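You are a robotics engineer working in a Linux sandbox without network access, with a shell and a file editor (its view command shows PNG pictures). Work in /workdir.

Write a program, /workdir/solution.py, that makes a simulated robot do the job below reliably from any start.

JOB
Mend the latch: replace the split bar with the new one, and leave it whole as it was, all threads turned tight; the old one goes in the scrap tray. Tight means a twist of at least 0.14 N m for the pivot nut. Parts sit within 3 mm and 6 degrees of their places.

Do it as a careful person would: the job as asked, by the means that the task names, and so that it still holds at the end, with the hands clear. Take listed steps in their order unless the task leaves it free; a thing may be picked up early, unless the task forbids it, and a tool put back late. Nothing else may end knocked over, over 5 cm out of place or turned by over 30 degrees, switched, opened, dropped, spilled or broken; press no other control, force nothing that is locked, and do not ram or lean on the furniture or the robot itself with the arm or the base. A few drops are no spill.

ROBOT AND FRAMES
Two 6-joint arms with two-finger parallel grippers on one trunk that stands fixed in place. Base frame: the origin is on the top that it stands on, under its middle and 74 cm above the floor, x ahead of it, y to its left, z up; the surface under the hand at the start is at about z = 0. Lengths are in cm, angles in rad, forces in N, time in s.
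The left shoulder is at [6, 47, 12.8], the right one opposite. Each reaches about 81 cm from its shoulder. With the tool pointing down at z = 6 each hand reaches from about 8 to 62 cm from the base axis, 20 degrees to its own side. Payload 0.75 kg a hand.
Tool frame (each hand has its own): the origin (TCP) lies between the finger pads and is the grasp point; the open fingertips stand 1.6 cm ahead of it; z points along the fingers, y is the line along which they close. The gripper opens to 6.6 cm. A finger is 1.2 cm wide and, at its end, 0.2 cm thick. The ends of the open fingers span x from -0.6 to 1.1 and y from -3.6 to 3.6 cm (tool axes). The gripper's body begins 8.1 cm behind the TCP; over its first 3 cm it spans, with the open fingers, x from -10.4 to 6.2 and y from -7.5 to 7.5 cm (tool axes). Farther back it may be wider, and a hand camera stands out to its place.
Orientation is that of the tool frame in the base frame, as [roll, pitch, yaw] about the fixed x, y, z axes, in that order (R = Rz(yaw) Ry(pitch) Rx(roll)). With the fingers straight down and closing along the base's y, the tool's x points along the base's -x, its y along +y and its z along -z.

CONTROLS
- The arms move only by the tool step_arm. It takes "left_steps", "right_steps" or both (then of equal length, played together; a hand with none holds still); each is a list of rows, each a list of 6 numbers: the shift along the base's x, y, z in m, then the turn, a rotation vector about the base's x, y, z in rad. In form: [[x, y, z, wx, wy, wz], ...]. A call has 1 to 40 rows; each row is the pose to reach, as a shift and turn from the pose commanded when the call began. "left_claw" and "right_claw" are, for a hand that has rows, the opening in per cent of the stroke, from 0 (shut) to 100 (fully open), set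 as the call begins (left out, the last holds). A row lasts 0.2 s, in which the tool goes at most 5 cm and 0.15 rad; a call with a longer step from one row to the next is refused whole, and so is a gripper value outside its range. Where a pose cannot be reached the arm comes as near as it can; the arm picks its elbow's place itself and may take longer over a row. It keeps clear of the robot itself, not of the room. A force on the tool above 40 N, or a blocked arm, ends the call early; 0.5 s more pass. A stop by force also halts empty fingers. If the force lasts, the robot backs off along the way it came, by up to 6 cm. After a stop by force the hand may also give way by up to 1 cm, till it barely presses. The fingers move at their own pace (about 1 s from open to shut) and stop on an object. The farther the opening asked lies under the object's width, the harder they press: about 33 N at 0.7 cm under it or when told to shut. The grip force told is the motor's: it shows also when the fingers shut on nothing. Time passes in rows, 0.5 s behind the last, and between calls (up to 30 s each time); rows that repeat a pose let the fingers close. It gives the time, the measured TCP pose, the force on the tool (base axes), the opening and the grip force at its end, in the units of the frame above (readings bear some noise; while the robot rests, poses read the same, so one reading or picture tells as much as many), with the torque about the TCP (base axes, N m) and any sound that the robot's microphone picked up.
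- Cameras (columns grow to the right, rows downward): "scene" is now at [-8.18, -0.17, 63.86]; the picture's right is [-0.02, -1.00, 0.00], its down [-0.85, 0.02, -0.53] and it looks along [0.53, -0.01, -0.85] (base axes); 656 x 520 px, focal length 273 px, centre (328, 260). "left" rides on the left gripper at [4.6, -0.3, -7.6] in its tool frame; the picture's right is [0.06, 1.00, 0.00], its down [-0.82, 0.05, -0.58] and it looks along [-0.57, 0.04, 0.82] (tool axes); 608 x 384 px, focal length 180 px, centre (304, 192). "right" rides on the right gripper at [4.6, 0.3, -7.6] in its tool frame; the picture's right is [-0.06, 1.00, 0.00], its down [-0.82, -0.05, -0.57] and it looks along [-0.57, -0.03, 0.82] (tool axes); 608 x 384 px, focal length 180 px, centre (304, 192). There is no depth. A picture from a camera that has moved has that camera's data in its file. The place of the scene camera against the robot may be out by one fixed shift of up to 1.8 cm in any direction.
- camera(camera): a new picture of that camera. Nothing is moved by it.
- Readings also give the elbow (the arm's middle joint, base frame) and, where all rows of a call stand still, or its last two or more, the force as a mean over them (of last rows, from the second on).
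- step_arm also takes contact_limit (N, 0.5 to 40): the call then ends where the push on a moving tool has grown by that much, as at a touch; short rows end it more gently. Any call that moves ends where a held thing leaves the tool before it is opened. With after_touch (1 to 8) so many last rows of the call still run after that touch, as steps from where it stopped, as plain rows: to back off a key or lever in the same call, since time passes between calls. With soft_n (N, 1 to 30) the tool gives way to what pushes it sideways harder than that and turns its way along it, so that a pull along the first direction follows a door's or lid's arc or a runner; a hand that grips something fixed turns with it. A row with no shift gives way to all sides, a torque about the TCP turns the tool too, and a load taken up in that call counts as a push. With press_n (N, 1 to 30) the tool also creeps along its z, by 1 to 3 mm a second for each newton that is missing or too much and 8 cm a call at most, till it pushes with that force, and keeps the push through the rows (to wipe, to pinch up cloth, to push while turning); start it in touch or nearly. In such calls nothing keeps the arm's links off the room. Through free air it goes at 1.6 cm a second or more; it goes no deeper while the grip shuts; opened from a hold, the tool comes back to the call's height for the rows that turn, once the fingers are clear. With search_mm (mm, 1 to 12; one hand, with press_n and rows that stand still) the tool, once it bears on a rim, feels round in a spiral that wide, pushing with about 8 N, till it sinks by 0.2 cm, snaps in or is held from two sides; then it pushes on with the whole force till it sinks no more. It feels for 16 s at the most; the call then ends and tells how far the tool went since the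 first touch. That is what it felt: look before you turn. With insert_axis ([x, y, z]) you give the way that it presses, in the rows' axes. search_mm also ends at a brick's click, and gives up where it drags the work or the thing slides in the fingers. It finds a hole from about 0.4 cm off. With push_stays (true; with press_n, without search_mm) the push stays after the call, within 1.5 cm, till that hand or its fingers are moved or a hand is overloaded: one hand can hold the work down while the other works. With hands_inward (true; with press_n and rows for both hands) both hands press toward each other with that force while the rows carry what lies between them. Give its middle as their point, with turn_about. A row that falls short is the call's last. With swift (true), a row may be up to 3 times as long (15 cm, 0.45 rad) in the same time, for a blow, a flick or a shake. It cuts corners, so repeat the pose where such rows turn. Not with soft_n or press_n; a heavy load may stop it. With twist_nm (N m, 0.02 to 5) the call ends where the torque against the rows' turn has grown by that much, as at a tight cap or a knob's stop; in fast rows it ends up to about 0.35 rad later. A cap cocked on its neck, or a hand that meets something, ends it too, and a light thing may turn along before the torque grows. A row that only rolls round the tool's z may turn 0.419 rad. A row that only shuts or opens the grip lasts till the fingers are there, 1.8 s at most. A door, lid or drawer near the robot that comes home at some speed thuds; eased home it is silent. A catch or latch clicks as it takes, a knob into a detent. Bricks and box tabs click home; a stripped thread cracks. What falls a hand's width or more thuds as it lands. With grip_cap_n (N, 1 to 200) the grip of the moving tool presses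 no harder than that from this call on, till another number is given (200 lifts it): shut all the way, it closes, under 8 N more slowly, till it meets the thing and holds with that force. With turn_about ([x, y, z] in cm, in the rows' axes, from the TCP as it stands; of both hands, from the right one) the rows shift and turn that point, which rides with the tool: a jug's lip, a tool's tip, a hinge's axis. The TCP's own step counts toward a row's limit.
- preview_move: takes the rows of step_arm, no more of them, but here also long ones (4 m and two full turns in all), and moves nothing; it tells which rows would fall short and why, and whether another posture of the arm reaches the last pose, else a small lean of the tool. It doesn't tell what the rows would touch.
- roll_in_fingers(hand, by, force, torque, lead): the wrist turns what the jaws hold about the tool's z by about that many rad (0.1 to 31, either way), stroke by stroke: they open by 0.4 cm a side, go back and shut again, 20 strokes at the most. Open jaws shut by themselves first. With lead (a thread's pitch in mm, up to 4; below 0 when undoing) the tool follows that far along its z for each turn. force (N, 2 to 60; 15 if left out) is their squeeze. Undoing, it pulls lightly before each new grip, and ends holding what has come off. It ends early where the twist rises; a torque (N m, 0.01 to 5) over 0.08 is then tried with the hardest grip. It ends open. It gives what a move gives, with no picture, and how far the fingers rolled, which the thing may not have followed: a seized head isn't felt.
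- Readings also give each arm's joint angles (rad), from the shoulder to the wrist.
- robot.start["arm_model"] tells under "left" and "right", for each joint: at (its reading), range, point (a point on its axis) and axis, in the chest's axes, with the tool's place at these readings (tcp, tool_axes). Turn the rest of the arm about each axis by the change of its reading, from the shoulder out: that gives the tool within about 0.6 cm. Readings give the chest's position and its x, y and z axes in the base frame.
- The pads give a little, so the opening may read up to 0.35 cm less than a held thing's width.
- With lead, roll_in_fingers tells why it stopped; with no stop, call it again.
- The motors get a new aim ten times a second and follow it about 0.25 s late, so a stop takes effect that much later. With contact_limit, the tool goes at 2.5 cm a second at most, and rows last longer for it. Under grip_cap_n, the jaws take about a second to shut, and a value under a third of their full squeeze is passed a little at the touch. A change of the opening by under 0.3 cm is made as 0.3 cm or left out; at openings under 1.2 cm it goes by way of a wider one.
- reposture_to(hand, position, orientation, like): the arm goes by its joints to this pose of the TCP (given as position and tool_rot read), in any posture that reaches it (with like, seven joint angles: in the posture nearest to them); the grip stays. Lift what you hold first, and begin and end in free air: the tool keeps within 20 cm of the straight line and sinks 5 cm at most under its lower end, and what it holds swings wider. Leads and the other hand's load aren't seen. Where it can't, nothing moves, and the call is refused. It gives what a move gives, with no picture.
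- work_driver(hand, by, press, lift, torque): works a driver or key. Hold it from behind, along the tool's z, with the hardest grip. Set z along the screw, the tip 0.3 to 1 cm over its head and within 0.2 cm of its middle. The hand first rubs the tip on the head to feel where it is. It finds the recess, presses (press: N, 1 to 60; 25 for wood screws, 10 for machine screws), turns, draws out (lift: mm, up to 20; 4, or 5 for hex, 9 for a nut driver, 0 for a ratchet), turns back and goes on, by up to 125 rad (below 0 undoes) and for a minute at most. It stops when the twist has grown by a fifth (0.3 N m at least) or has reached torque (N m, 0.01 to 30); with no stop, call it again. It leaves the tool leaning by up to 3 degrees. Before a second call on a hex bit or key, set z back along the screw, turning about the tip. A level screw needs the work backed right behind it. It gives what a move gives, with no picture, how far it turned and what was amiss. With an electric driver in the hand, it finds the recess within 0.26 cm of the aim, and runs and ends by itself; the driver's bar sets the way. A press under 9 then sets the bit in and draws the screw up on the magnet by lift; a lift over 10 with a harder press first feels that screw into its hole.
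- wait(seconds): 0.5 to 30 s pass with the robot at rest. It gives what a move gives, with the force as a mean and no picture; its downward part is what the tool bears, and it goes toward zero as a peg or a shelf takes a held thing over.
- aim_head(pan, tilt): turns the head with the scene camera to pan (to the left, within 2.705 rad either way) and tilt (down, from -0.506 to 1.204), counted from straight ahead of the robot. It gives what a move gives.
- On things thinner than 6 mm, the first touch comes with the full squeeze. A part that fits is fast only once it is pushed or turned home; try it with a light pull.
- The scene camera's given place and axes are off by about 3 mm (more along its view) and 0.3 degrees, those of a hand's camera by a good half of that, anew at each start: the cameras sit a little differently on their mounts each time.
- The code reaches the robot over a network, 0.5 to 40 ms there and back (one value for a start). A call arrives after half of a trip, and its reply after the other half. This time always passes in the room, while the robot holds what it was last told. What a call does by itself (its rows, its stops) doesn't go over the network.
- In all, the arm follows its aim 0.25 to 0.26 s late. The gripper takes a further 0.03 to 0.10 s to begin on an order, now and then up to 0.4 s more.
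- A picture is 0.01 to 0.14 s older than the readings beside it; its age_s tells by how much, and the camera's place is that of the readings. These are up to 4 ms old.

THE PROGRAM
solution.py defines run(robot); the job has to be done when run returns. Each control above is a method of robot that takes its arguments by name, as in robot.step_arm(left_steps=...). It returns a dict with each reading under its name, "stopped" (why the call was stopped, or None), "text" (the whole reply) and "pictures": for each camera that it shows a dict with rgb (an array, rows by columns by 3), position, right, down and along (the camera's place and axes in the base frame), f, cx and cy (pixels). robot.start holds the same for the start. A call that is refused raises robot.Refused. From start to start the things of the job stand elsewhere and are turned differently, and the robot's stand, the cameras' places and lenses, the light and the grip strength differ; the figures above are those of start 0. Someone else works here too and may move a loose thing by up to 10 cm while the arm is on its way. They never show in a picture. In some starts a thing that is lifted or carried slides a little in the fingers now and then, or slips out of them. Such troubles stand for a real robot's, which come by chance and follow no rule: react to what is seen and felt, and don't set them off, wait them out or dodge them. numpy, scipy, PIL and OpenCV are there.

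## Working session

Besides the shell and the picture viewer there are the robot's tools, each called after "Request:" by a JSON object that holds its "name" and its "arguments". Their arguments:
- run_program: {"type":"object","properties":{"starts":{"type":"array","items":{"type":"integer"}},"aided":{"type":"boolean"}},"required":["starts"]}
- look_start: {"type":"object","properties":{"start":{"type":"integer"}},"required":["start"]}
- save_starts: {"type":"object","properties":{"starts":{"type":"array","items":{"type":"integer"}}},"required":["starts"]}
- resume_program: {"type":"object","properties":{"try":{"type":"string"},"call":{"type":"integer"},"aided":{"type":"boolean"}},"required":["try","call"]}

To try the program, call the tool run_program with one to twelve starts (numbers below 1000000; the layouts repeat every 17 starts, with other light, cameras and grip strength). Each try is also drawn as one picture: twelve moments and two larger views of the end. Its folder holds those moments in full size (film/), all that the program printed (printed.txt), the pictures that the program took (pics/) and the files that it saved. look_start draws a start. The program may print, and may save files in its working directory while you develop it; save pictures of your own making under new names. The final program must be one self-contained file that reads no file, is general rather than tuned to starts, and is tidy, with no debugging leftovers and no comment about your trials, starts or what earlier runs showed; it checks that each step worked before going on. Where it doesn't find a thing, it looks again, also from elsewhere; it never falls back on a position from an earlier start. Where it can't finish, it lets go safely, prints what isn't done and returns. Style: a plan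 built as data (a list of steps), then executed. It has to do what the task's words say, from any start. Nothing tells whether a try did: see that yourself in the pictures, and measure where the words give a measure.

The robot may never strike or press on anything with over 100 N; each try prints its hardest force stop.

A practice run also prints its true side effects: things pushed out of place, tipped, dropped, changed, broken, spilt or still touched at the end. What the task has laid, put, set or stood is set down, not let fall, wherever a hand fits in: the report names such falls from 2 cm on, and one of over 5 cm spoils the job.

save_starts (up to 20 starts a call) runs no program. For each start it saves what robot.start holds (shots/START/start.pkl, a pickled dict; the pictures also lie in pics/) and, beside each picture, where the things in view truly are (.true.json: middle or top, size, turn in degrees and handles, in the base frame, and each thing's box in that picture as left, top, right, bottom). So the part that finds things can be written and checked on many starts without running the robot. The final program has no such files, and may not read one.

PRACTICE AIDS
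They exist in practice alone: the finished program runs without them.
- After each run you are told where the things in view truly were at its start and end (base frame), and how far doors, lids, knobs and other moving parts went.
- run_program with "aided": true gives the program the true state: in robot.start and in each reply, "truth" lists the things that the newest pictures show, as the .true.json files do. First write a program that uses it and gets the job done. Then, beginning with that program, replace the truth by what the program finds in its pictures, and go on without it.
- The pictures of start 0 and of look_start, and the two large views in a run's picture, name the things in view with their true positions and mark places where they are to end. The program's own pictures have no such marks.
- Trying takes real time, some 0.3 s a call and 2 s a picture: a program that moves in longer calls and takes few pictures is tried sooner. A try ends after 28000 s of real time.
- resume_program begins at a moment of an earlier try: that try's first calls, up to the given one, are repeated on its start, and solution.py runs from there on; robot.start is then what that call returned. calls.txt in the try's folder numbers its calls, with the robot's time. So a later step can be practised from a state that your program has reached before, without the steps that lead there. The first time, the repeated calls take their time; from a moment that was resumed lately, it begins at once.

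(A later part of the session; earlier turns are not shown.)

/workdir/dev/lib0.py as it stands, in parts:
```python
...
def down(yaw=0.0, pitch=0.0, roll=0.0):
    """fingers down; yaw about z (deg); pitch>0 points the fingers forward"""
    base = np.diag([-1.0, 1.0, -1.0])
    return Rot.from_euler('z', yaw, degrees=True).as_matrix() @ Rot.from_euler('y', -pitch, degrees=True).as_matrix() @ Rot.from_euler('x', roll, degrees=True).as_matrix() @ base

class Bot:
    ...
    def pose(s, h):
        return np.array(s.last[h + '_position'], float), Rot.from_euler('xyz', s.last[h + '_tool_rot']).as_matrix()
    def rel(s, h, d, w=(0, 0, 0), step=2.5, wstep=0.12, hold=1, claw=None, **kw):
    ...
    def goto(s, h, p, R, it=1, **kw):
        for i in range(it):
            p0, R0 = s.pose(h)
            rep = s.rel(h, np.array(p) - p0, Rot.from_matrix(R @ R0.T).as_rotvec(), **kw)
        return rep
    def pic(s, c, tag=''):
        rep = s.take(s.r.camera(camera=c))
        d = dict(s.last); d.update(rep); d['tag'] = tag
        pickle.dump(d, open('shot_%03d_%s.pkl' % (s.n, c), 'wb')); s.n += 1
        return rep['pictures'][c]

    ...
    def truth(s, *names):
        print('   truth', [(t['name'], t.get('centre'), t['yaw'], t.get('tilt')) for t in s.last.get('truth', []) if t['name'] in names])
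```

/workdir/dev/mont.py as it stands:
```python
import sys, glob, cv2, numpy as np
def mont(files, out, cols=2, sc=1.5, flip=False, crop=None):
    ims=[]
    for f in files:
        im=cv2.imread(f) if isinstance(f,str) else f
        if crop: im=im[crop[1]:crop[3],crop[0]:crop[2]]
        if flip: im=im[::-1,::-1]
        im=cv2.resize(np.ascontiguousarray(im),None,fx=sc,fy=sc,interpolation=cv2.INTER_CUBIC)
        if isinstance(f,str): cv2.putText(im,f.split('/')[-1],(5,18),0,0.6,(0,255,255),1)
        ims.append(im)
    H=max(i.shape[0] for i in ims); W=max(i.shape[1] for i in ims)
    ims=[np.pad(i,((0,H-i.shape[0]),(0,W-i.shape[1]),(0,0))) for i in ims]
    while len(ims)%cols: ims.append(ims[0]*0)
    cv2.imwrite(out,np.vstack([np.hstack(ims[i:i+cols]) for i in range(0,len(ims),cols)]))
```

View /workdir/v/a.png

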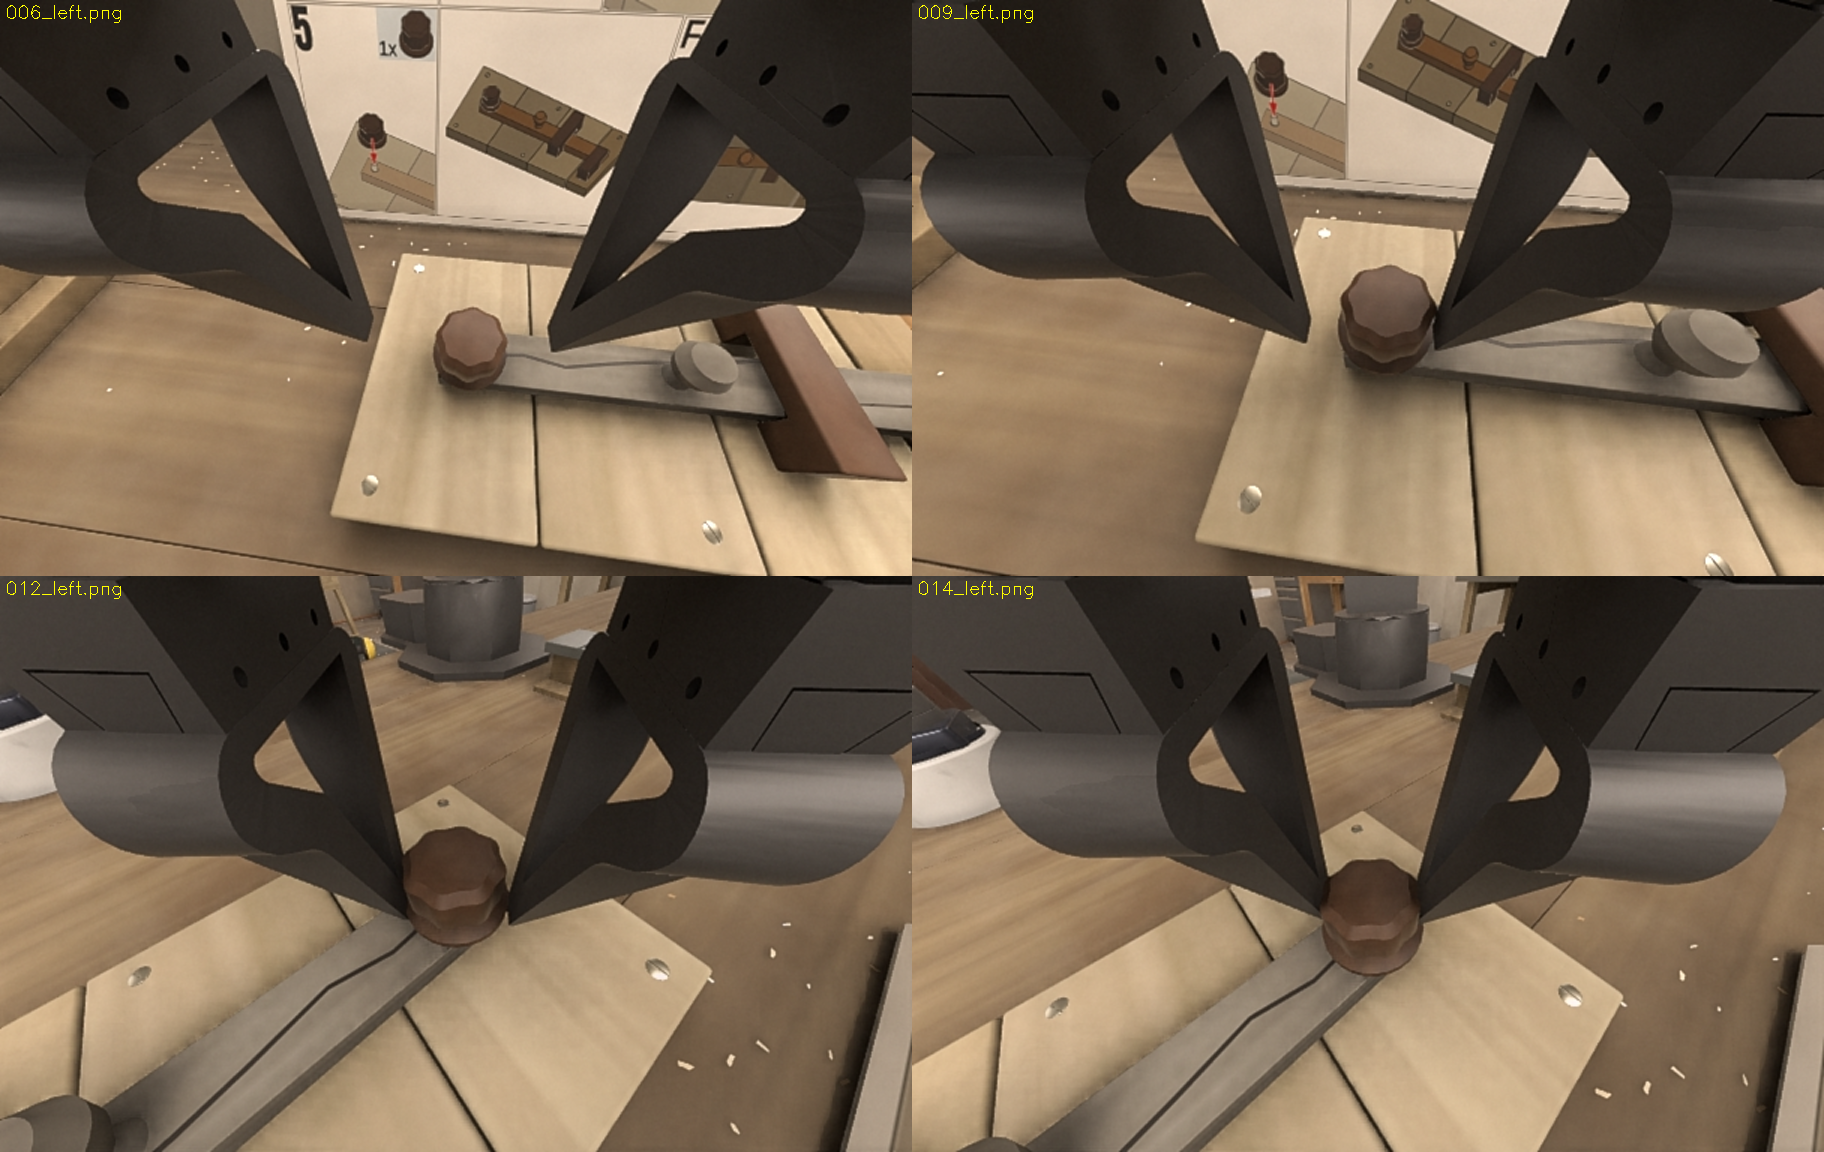

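View /workdir/runs/003_start0/film.png

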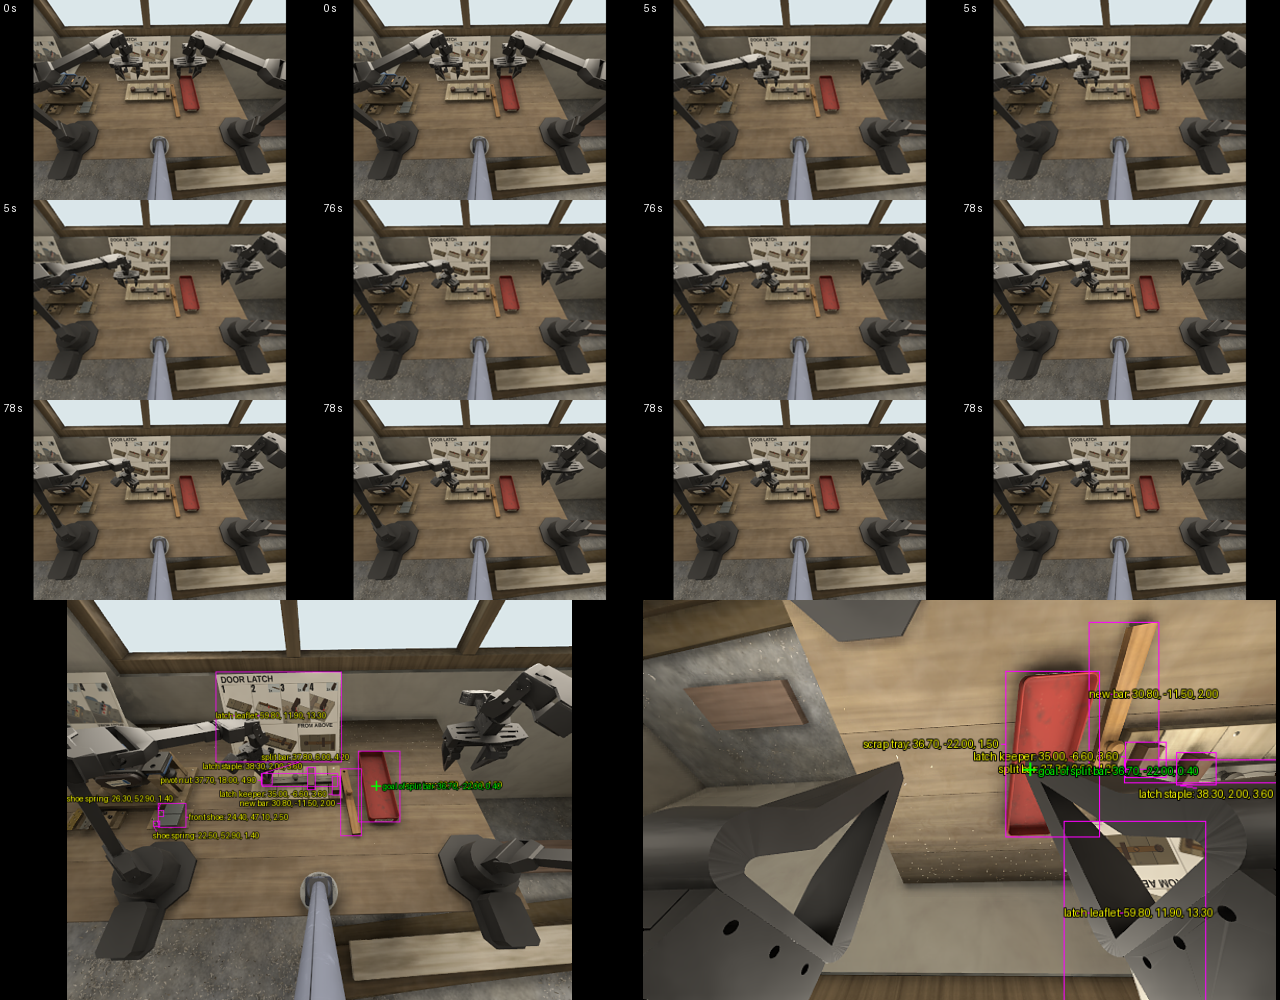

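```bash
cd /workdir; cat > dev/e3.py <<'EOF'
def run(robot):
    b = Bot(robot); L='left'
    b.goto('right', [25, -35, 25], down())
    b.goto(L, [37.4, 17.9, 10], down(-90), it=3)
    b.pic(L)
    z=6.3
    for i in range(9):
        b.goto(L, [37.5, 17.9, z], down(-90), it=2, claw=68)
        b.pic(L)
        b.rel(L, [0,0,0], claw=0, hold=0)
        b.rel(L, [0,0,0.05], [0,0,np.pi*0.99], wstep=0.14)
        b.pic(L); b.truth('pivot nut', 'split bar')
        p0,_=b.pose(L)
        b.rel(L, [0,0,1.2], step=0.4)
        p1,_=b.pose(L)
        b.pic(L); b.truth('pivot nut')
        if p1[2]-p0[2]>0.75 and b.last['left_wrist_force'][2]>-5: break
        b.rel(L, [0,0,-1.2], step=0.4)
        b.rel(L, [0,0,0], claw=68, hold=0)
        b.rel(L, [0,0,0], [0,0,-np.pi*0.99], wstep=0.14)
        z+=0.06
    b.rel(L, [0,0,3], step=0.5)
    b.pic(L); b.truth('pivot nut')
    b.pic('scene')
EOF
cat dev/lib0.py dev/e3.py > solution.py
```

```text
(no output)
```

Request:
{"name": "run_program", "arguments": {"starts": [0], "aided": true}}

```text
start 0: the program ran to its end; ended at 166 s after 107 calls; force stops 0; side effects: none; picture: runs/004_start0/film.png
truly, at the start (base frame, cm): new bar middle [30.8, -11.5, 2.0], turned -176.0 degrees; latch staple middle [38.3, 2.0, 3.6], turned -90.0 degrees; latch keeper middle [35.0, -6.6, 3.6], turned -90.0 degrees; pivot nut middle [37.7, 18.0, 4.9], turned -90.0 degrees; split bar middle [37.7, 6.0, 4.2], turned -90.0 degrees; latch scrap top [36.7, -22.0, 0.4], turned -90.0 degrees; scrap tray middle [36.7, -22.0, 1.5], turned -90.0 degrees; latch leaflet middle [59.8, 11.9, 13.3], turned -89.0 degrees; front shoe middle [24.4, 47.1, 2.5], turned -90.0 degrees; shoe spring middle [26.3, 52.9, 1.4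], turned -90.0 degrees; shoe spring middle [22.5, 52.9, 1.4], turned -90.0 degrees
truly, at the end (base frame, cm): new bar middle [30.8, -11.5, 2.0], turned -176.0 degrees; latch staple middle [38.3, 2.0, 3.6], turned -90.0 degrees; latch keeper middle [35.0, -6.6, 3.6], turned -90.0 degrees; pivot nut middle [37.7, 18.0, 5.5], turned 53.0 degrees; split bar middle [37.7, 6.0, 4.2], turned -90.0 degrees; latch scrap top [36.7, -22.0, 0.4], turned -90.0 degrees; latch leaflet middle [59.8, 11.9, 13.3], turned -89.0 degrees; scrap tray middle [36.7, -22.0, 1.5], turned -90.0 degrees; front shoe middle [24.4, 47.1, 2.5], turned -90.0 degrees; shoe spring middle [26.3, 52.9, 1.4], turned -90.0 degrees; shoe spring middle [22.5, 52.9, 1.4], turned -90.0 degrees
.29, -0.16] w 2.93 g 32.6 stop None []
   truth [('pivot nut', [37.7, 18.0, 5.4], -124.0, 0), ('split bar', [37.7, 6.0, 4.2], -90.0, 0)]
rel [0.  0.  1.2] [0. 0. 0.] {} | t 139.1 p [37.81, 17.02, 7.21] r [3.121, 0.028, -1.616] F [4.7, -6.1, -23.1] T [-0.49, -0.66, -0.18] w 2.93 g 33.2 stop None []
   truth [('pivot nut', [37.7, 18.0, 5.4], -124.0, 0)]
rel [ 0.   0.  -1.2] [0. 0. 0.] {} | t 140.4 p [37.82, 17.01, 7.2] r [3.119, 0.028, -1.614] F [7.4, -8.7, -5.2] T [0.01, -0.11, -0.16] w 2.93 g 32.8 stop None []
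rel [0. 0. 0.] [0. 0. 0.] {} | t 141.3 p [37.63, 17.44, 7.23] r [3.103, 0.044, -1.607] F [1.9, -2.6, -0.3] T [-0.03, 0.03, -0.07] w 4.51 g 0.1 stop None []
rel [0. 0. 0.] [ 0.    0.   -3.11] {} | t 146.7 p [37.63, 17.63, 6.79] r [3.14, 0.0, 1.575] F [3.6, -3.4, -0.8] T [0.08, 0.02, 0.08] w 4.51 g 0.0 stop None []
rel [-0.13  0.27 -0.01] [-0.     0.002 -0.004] {} | t 147.6 p [37.6, 17.8, 6.79] r [-3.138, 0.004, 1.573] F [5.6, -5.4, -0.5] T [0.09, 0.02, 0.05] w 4.51 g 0.1 stop None []
rel [-0.1   0.1  -0.01] [ 0.004 -0.004 -0.002] {} | t 148.5 p [37.49, 18.0, 6.83] r [-3.14, 0.0, 1.571] F [5.3, -5.7, -1.4] T [0.04, 0.14, 0.01] w 4.51 g 0.1 stop None []
rel [0. 0. 0.] [0. 0. 0.] {} | t 149.5 p [37.76, 18.13, 6.83] r [3.136, 0.0, 1.571] F [6.5, -4.3, -0.7] T [0.02, -0.07, 0.03] w 2.99 g 32.9 stop None []
rel [0.   0.   0.05] [0.   0.   3.11] {} | t 154.8 p [37.75, 16.83, 7.05] r [3.133, 0.006, -1.632] F [7.7, -10.5, -15.0] T [-0.45, -0.58, -0.2] w 2.86 g 32.7 stop None []
   truth [('pivot nut', [37.7, 18.0, 5.5], 50.0, 0), ('split bar', [37.7, 6.0, 4.2], -90.0, 0)]
rel [0.  0.  1.2] [0. 0. 0.] {} | t 156.2 p [37.78, 16.82, 7.28] r [3.124, 0.014, -1.63] F [10.4, -11.5, -24.8] T [-0.61, -0.7, -0.24] w 2.84 g 33.0 stop None []
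   truth [('pivot nut', [37.7, 18.0, 5.5], 52.0, 0)]
rel [ 0.   0.  -1.2] [0. 0. 0.] {} | t 157.5 p [37.78, 16.82, 7.26] r [3.122, 0.012, -1.629] F [15.1, -15.6, -4.1] T [0.0, -0.02, -0.15] w 2.84 g 32.6 stop None []
rel [0. 0. 0.] [0. 0. 0.] {} | t 158.5 p [37.51, 17.85, 7.01] r [3.095, 0.035, -1.611] F [4.1, -4.7, -0.4] T [-0.04, -0.02, -0.05] w 4.44 g 0.0 stop None []
rel [0. 0. 0.] [ 0.    0.   -3.11] {} | t 163.8 p [37.34, 17.95, 6.9] r [3.14, 0.002, 1.569] F [4.9, -5.8, -1.4] T [0.08, 0.01, 0.05] w 4.44 g 0.1 stop None []
rel [0. 0. 3.] [0. 0. 0.] {} | t 165.7 p [37.24, 18.16, 9.36] r [-3.135, -0.007, 1.569] F [0.3, 0.7, -3.8] T [-0.04, -0.08, 0.07] w 4.44 g 0.1 stop None []
   truth [('pivot nut', [37.7, 18.0, 5.5], 53.0, 0)]
```

```bash
cd /workdir; grep -A1 -E "3\.11\] .*g 3" runs/004_start0/printed.txt | cut -c1-200; sed -n 1,24p runs/004_start0/printed.txt | cut -c1-200; python3 -c "
import sys; sys.path.insert(0,'dev')
from mont import *
f=sorted(glob.glob('runs/004_start0/pics/*_left.png'))[1:]
mont(f[1:4]+f[-4:-1],'v/a.png',2,1.5,True)"
```

```text
rel [0.   0.   0.05] [0.   0.   3.11] {} | t 16.3 p [37.73, 16.82, 6.13] r [-3.135, -0.009, -1.627] F [5.9, -8.2, 0.1] T [-0.16, -0.16, -0.1] w 2.86 g 32.8 stop None []
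   truth [('pivot nut', [37.7, 18.0, 5.0], 81.0, 0), ('split bar', [37.7, 6.0, 4.2], -90.0, 0)]
--
rel [0.   0.   0.05] [0.   0.   3.11] {} | t 34.1 p [37.79, 16.93, 6.48] r [3.13, 0.016, -1.627] F [8.0, -9.2, -16.4] T [-0.28, -0.5, -0.2] w 2.93 g 33.0 stop None []
   truth [('pivot nut', [37.7, 18.0, 5.0], -97.0, 0), ('split bar', [37.7, 6.0, 4.2], -90.0, 0)]
--
rel [0.   0.   0.05] [0.   0.   3.11] {} | t 51.4 p [37.79, 16.94, 6.62] r [3.131, 0.012, -1.626] F [7.8, -10.0, -5.0] T [-0.17, -0.24, -0.22] w 2.93 g 32.6 stop None []
   truth [('pivot nut', [37.7, 18.0, 5.1], 82.0, 0), ('split bar', [37.7, 6.0, 4.2], -90.0, 0)]
--
rel [0.   0.   0.05] [0.   0.   3.11] {} | t 68.5 p [37.79, 16.85, 6.67] r [3.122, 0.021, -1.626] F [3.2, -5.1, -16.5] T [-0.45, -0.72, -0.2] w 2.86 g 32.4 stop None []
   truth [('pivot nut', [37.7, 18.0, 5.2], -96.0, 0), ('split bar', [37.7, 6.0, 4.2], -90.0, 0)]
--
rel [0.   0.   0.05] [0.   0.   3.11] {} | t 85.9 p [37.78, 16.91, 6.77] r [3.128, 0.014, -1.629] F [4.9, -7.6, -12.0] T [-0.32, -0.48, -0.19] w 2.9 g 32.4 stop None []
   truth [('pivot nut', [37.7, 18.0, 5.2], 83.0, 0), ('split bar', [37.7, 6.0, 4.2], -90.0, 0)]
--
rel [0.   0.   0.05] [0.   0.   3.11] {} | t 103.2 p [37.82, 16.92, 6.86] r [3.128, 0.016, -1.627] F [5.4, -7.3, -11.3] T [-0.27, -0.44, -0.18] w 2.93 g 32.8 stop None []
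   truth [('pivot nut', [37.7, 18.0, 5.3], -98.0, 0), ('split bar', [37.7, 6.0, 4.2], -90.0, 0)]
--
rel [0.   0.   0.05] [0.   0.   3.11] {} | t 120.3 p [37.82, 17.05, 6.85] r [3.126, 0.016, -1.629] F [4.7, -6.4, -12.3] T [-0.33, -0.65, -0.17] w 3.01 g 33.0 stop None []
   truth [('pivot nut', [37.7, 18.0, 5.3], 78.0, 0), ('split bar', [37.7, 6.0, 4.2], -90.0, 0)]
--
rel [0.   0.   0.05] [0.   0.   3.11] {} | t 137.7 p [37.81, 17.02, 7.19] r [3.126, 0.023, -1.617] F [2.0, -4.3, -8.1] T [-0.12, -0.29, -0.16] w 2.93 g 32.6 stop None []
   truth [('pivot nut', [37.7, 18.0, 5.4], -124.0, 0), ('split bar', [37.7, 6.0, 4.2], -90.0, 0)]
--
rel [0.   0.   0.05] [0.   0.   3.11] {} | t 154.8 p [37.75, 16.83, 7.05] r [3.133, 0.006, -1.632] F [7.7, -10.5, -15.0] T [-0.45, -0.58, -0.2] w 2.86 g 32.7 stop None []
   truth [('pivot nut', [37.7, 18.0, 5.5], 50.0, 0), ('split bar', [37.7, 6.0, 4.2], -90.0, 0)]
rel [ -6.74 -19.73   2.44] [ 0.016 -0.014 -0.007] {} | t 2.6 p [24.8, -34.79, 25.37] r [3.135, 0.004, 3.138] F [2.2, 3.4, 3.0] T [-0.02, -0.07, -0.09] w 6.6 g 0.1 stop None []
rel [  5.1    3.64 -12.5 ] [-0.024  0.002 -1.567] {} | t 6.1 p [37.07, 17.84, 10.68] r [-3.115, 0.002, 1.571] F [0.0, -1.2, 3.0] T [0.12, 0.0, 0.05] w 6.6 g 0.1 stop None []
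rel [ 0.33  0.06 -0.68] [ 0.002 -0.027 -0.   ] {} | t 7.0 p [37.46, 17.93, 10.0] r [3.14, 0.005, 1.566] F [0.9, -1.6, 3.1] T [0.03, 0.11, 0.02] w 6.6 g 0.1 stop None []
rel [-0.06 -0.03  0.  ] [0.005 0.002 0.005] {} | t 8.0 p [37.52, 18.01, 9.85] r [3.14, -0.002, 1.573] F [0.6, 0.4, 2.3] T [-0.03, 0.01, -0.02] w 6.6 g 0.0 stop None []
rel [-0.02 -0.11 -3.55] [-0.002  0.002 -0.002] {} | t 9.1 p [37.41, 18.0, 6.45] r [-3.14, 0.0, 1.573] F [0.5, 0.2, 2.5] T [0.07, 0.06, 0.01] w 4.51 g 0.0 stop None []
rel [ 0.09 -0.1  -0.15] [ 0.    -0.002 -0.002] {} | t 10.1 p [37.41, 17.99, 6.01] r [-3.135, -0.003, 1.573] F [-2.6, 1.2, 1.8] T [0.09, 0.03, 0.07] w 4.51 g 0.1 stop None []
rel [0. 0. 0.] [0. 0. 0.] {} | t 11.0 p [37.72, 18.13, 5.99] r [3.138, -0.005, 1.574] F [0.1, 2.2, -0.9] T [-0.11, -0.08, -0.03] w 2.93 g 33.0 stop None []
rel [0.   0.   0.05] [0.   0.   3.11] {} | t 16.3 p [37.73, 16.82, 6.13] r [-3.135, -0.009, -1.627] F [5.9, -8.2, 0.1] T [-0.16, -0.16, -0.1] w 2.86 g 32.8 stop None []
   truth [('pivot nut', [37.7, 18.0, 5.0], 81.0, 0), ('split bar', [37.7, 6.0, 4.2], -90.0, 0)]
rel [0.  0.  1.2] [0. 0. 0.] {} | t 17.7 p [37.73, 16.82, 6.15] r [-3.14, -0.004, -1.627] F [7.4, -9.8, -16.1] T [-0.56, -0.48, -0.17] w 2.86 g 32.9 stop None []
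   truth [('pivot nut', [37.7, 18.0, 5.0], 81.0, 0)]
rel [ 0.   0.  -1.2] [0. 0. 0.] {} | t 19.1 p [37.73, 16.81, 6.13] r [-3.138, -0.005, -1.625] F [11.7, -13.9, 2.6] T [0.08, 0.17, -0.13] w 2.86 g 32.9 stop None []
rel [0. 0. 0.] [0. 0. 0.] {} | t 20.4 p [37.36, 17.53, 5.79] r [3.124, 0.015, -1.609] F [2.6, -5.6, 2.5] T [0.07, -0.07, -0.04] w 4.47 g 0.1 stop None []
rel [0. 0. 0.] [ 0.    0.   -3.11] {} | t 25.7 p [37.38, 17.84, 5.36] r [-3.128, -0.014, 1.573] F [1.8, -2.0, -0.7] T [-0.05, -0.04, 0.09] w 4.47 g 0.1 stop None []
rel [0.12 0.06 1.  ] [-0.014 -0.014 -0.002] {} | t 26.6 p [37.59, 17.94, 6.17] r [-3.142, 0.0, 1.569] F [4.6, -5.8, -1.1] T [0.02, -0.03, 0.02] w 4.47 g 0.1 stop None []
rel [-0.09 -0.04  0.19] [0.    0.    0.002] {} | t 27.6 p [37.56, 17.98, 6.18] r [-3.14, -0.002, 1.569] F [4.5, -4.5, -1.6] T [-0.05, -0.1, 0.01] w 4.47 g 0.1 stop None []
rel [0. 0. 0.] [0. 0. 0.] {} | t 28.7 p [37.74, 18.05, 6.25] r [3.138, 0.002, 1.572] F [2.4, -2.9, -1.8] T [-0.08, -0.36, 0.08] w 2.99 g 33.1 stop None []
rel [0.   0.   0.05] [0.   0.   3.11] {} | t 34.1 p [37.79, 16.93, 6.48] r [3.13, 0.016, -1.627] F [8.0, -9.2, -16.4] T [-0.28, -0.5, -0.2] w 2.93 g 33.0 stop None []
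   truth [('pivot nut', [37.7, 18.0, 5.0], -97.0, 0), ('split bar', [37.7, 6.0, 4.2], -90.0, 0)]
rel [0.  0.  1.2] [0. 0. 0.] {} | t 35.4 p [37.79, 16.87, 6.75] r [3.121, 0.021, -1.621] F [9.3, -12.7, -23.9] T [-0.56, -0.66, -0.16] w 2.86 g 33.1 stop None []
   truth [('pivot nut', [37.7, 18.0, 5.0], -94.0, 0)]
rel [ 0.   0.  -1.2] [0. 0. 0.] {} | t 36.8 p [37.79, 16.86, 6.74] r [3.122, 0.019, -1.621] F [13.5, -16.1, -2.9] T [0.06, 0.08, -0.13] w 2.86 g 32.7 stop None []
rel [0. 0. 0.] [0. 0. 0.] {} | t 37.7 p [37.56, 17.85, 6.48] r [3.1, 0.039, -1.609] F [5.3, -4.7, -1.4] T [-0.07, -0.09, 0.0] w 4.44 g 0.0 stop None []
rel [0. 0. 0.] [ 0.    0.   -3.11] {} | t 43.0 p [37.43, 17.85, 6.52] r [-3.139, 0.0, 1.573] F [3.1, -3.7, -2.7] T [0.0, -0.08, 0.07] w 4.44 g 0.0 stop None []
```

View /workdir/v/a.png

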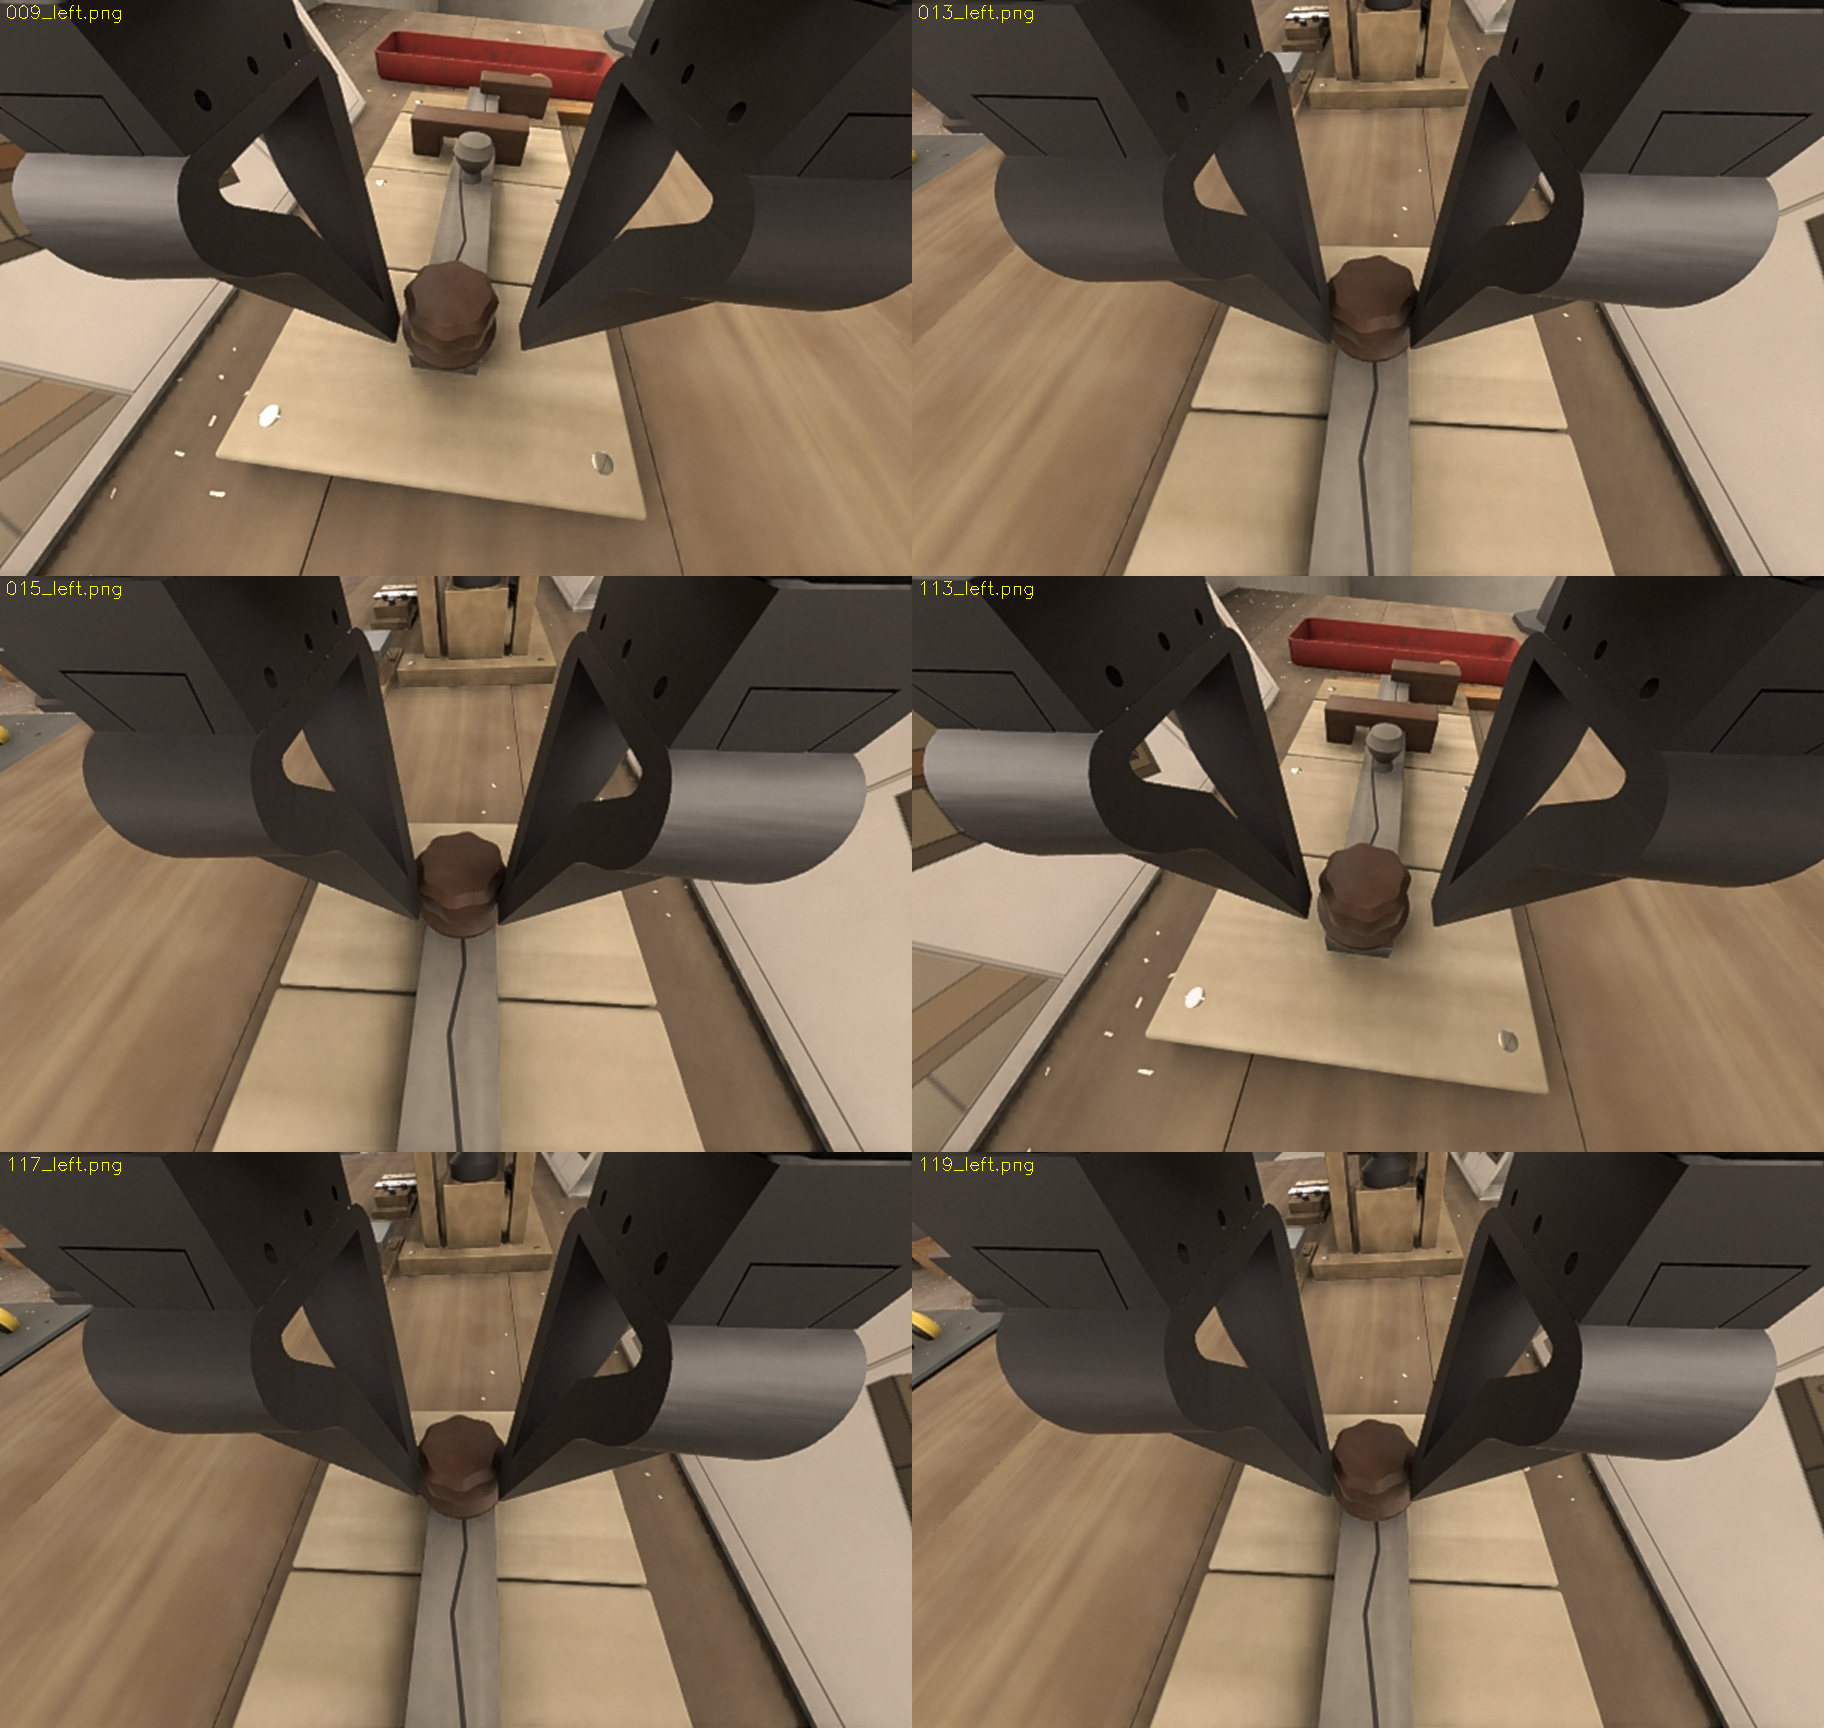

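```bash
cd /workdir; tail -6 runs/004_start0/calls.txt; cat > dev/e4.py <<'EOF'
def run(robot):
    b = Bot(robot); L='left'
    z=6.8
    for i in range(12):
        b.goto(L, [37.75, 17.35, z], down(-90), it=2, claw=68)
        b.rel(L, [0,0,0], claw=0, hold=0)
        b.rel(L, [0,0,0.05], [0,0,np.pi*0.99], wstep=0.3)
        p0,_=b.pose(L)
        b.rel(L, [0,0,0.9], step=0.3)
        p1,_=b.pose(L)
        b.pic('scene'); b.truth('pivot nut')
        if p1[2]-p0[2]>0.5 and b.last['left_wrist_force'][2]>-7: break
        b.rel(L, [0,0,-0.9], step=0.9)
        b.rel(L, [0,0,0], claw=68, hold=0)
        b.rel(L, [0,0,0], [0,0,-np.pi*0.99], wstep=0.4)
        z+=0.06
    b.rel(L, [0,0,4], step=0.5)
    b.pic(L); b.truth('pivot nut')
    b.goto(L, [37.7, 18, 11], down(0))
    b.pic(L); b.truth('pivot nut')
    b.goto(L, [25, 22, 8], down(0), it=2)
    b.goto(L, [25, 22, 1.5], down(0), contact_limit=6)
    b.pic(L); b.truth('pivot nut')
    b.rel(L, [0,0,0], claw=80, hold=0)
    b.rel(L, [0,0,6])
    b.pic(L); b.truth('pivot nut')
    b.goto(L, [37.7, 18, 9], down(0), claw=100)
    b.pic(L)
    b.goto(L, [38.3, 1.6, 9], down(0), it=2, claw=70)
    b.pic(L)
    b.goto(L, [38.3, 1.6, 4.7], down(0), it=2)
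    b.pic(L)
    b.rel(L, [0,0,0], claw=0, hold=0)
    b.pic(L)
    for i in range(6):
        b.rel(L, [0,0,0.6], step=0.3)
        b.pic(L); b.truth('latch staple')
EOF
cat dev/lib0.py dev/e4.py > solution.py
```

```text
102 157.5 s step_arm
103 158.5 s step_arm
104 163.8 s step_arm
105 165.7 s step_arm
106 165.8 s camera
107 165.8 s camera
```

Request:
{"name": "resume_program", "arguments": {"try": "runs/004_start0", "call": 105, "aided": true}}

```text
start 0: the program ran to its end; ended at 335 s after 141 calls; force stops 0; side effects: latch staple is still touched; picture: runs/005_start0/film.png
truly, at the start (base frame, cm): new bar middle [30.8, -11.5, 2.0], turned -176.0 degrees; latch staple middle [38.3, 2.0, 3.6], turned -90.0 degrees; latch keeper middle [35.0, -6.6, 3.6], turned -90.0 degrees; pivot nut middle [37.7, 18.0, 4.9], turned -90.0 degrees; split bar middle [37.7, 6.0, 4.2], turned -90.0 degrees; latch scrap top [36.7, -22.0, 0.4], turned -90.0 degrees; scrap tray middle [36.7, -22.0, 1.5], turned -90.0 degrees; latch leaflet middle [59.8, 11.9, 13.3], turned -89.0 degrees; front shoe middle [24.4, 47.1, 2.5], turned -90.0 degrees; shoe spring middle [26.3, 52.9, 1.4], turned -90.0 degrees; shoe spring middle [22.5, 52.9, 1.4], turned -90.0 degrees
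truly, at the end (base frame, cm): new bar middle [30.8, -11.5, 2.0], turned -176.0 degrees; latch staple middle [38.3, 2.1, 5.5], turned -89.0 degrees; latch keeper middle [35.0, -6.6, 3.6], turned -90.0 degrees; pivot nut middle [32.7, 17.9, 4.0], turned -27.0 degrees; split bar middle [37.7, 6.0, 4.2], turned -90.0 degrees; latch scrap top [36.7, -22.0, 0.4], turned -90.0 degrees; latch leaflet middle [59.8, 11.9, 13.3], turned -89.0 degrees; scrap tray middle [36.7, -22.0, 1.5], turned -90.0 degrees
19.6 p [24.45, 22.35, 7.31] r [3.129, -0.01, 3.136] F [-0.7, 0.4, -4.4] T [-0.09, 0.02, 0.02] w 5.28 g 0.0 stop None []
   truth [('pivot nut', [32.7, 17.9, 4.0], -27.0, 126)]
rel [13.25 -4.35  1.69] [-0.013 -0.01   0.006] {} | t 321.6 p [37.7, 17.56, 9.28] r [-3.134, 0.0, 3.14] F [-4.7, 4.1, -1.2] T [-0.03, -0.07, 0.05] w 6.6 g 0.0 stop None []
rel [  0.6  -15.96  -0.28] [ 0.008 -0.     0.002] {} | t 323.8 p [38.7, 1.84, 8.63] r [-3.141, 0.0, -3.14] F [-8.0, 11.1, -2.5] T [-0.1, -0.01, -0.06] w 4.6 g 0.1 stop None []
rel [-0.4  -0.24  0.37] [ 0.001  0.    -0.002] {} | t 324.7 p [38.43, 1.65, 8.67] r [3.138, 0.002, -3.14] F [1.2, -0.3, 0.0] T [0.07, 0.09, -0.03] w 4.6 g 0.1 stop None []
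rel [-0.13 -0.05 -3.97] [-0.004  0.002 -0.002] {} | t 326.0 p [38.29, 1.58, 5.19] r [-3.136, 0.01, 3.141] F [3.0, -0.8, 2.9] T [0.08, 0.06, -0.04] w 4.6 g 0.4 stop None []
rel [ 0.01  0.02 -0.49] [0.006 0.01  0.001] {} | t 326.9 p [38.29, 1.58, 5.19] r [-3.135, 0.007, -3.139] F [-1.9, 4.9, 3.9] T [0.16, -0.07, 0.0] w 4.62 g 0.5 stop None []
rel [0. 0. 0.] [0. 0. 0.] {} | t 328.1 p [38.24, 1.48, 5.2] r [-3.133, 0.002, -3.141] F [0.1, -0.4, 5.8] T [0.11, 0.15, -0.01] w 2.31 g 33.0 stop None ['heard: pop']
rel [0.  0.  0.6] [0. 0. 0.] {} | t 329.2 p [38.22, 1.49, 5.21] r [-3.133, 0.002, 3.138] F [-3.7, 6.6, -2.3] T [-0.24, -0.08, -0.05] w 2.31 g 33.1 stop None []
   truth [('latch staple', [38.3, 2.0, 3.6], -90.0, 1)]
rel [0.  0.  0.6] [0. 0. 0.] {} | t 330.4 p [38.22, 1.45, 5.49] r [-3.136, 0.002, 3.136] F [-4.7, 5.8, -5.7] T [-0.26, -0.13, -0.12] w 2.31 g 32.9 stop None []
   truth [('latch staple', [38.3, 2.0, 3.9], -90.0, 1)]
rel [0.  0.  0.6] [0. 0. 0.] {} | t 331.5 p [38.22, 1.46, 5.79] r [-3.138, 0.002, 3.135] F [-1.4, 2.2, -5.8] T [-0.32, -0.15, -0.15] w 2.31 g 32.9 stop None []
   truth [('latch staple', [38.3, 2.0, 4.2], -89.0, 1)]
rel [0.  0.  0.6] [0. 0. 0.] {} | t 332.7 p [37.96, 1.61, 6.33] r [3.133, -0.012, 3.136] F [-1.0, 2.2, -3.1] T [-0.07, -0.02, -0.23] w 2.33 g 33.1 stop None []
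   truth [('latch staple', [38.2, 2.1, 4.2], -90.0, 6)]
rel [0.  0.  0.6] [0. 0. 0.] {} | t 333.9 p [37.91, 1.62, 6.96] r [3.129, -0.014, 3.136] F [-5.1, 6.7, -2.2] T [-0.09, 0.01, -0.05] w 2.31 g 33.6 stop None []
   truth [('latch staple', [38.2, 2.2, 4.8], -89.0, 3)]
rel [0.  0.  0.6] [0. 0. 0.] {} | t 335.0 p [37.95, 1.54, 7.64] r [3.133, -0.012, 3.136] F [-4.8, 7.8, -2.7] T [-0.06, -0.02, -0.06] w 2.31 g 32.7 stop None []
   truth [('latch staple', [38.3, 2.1, 5.5], -89.0, 3)]
```

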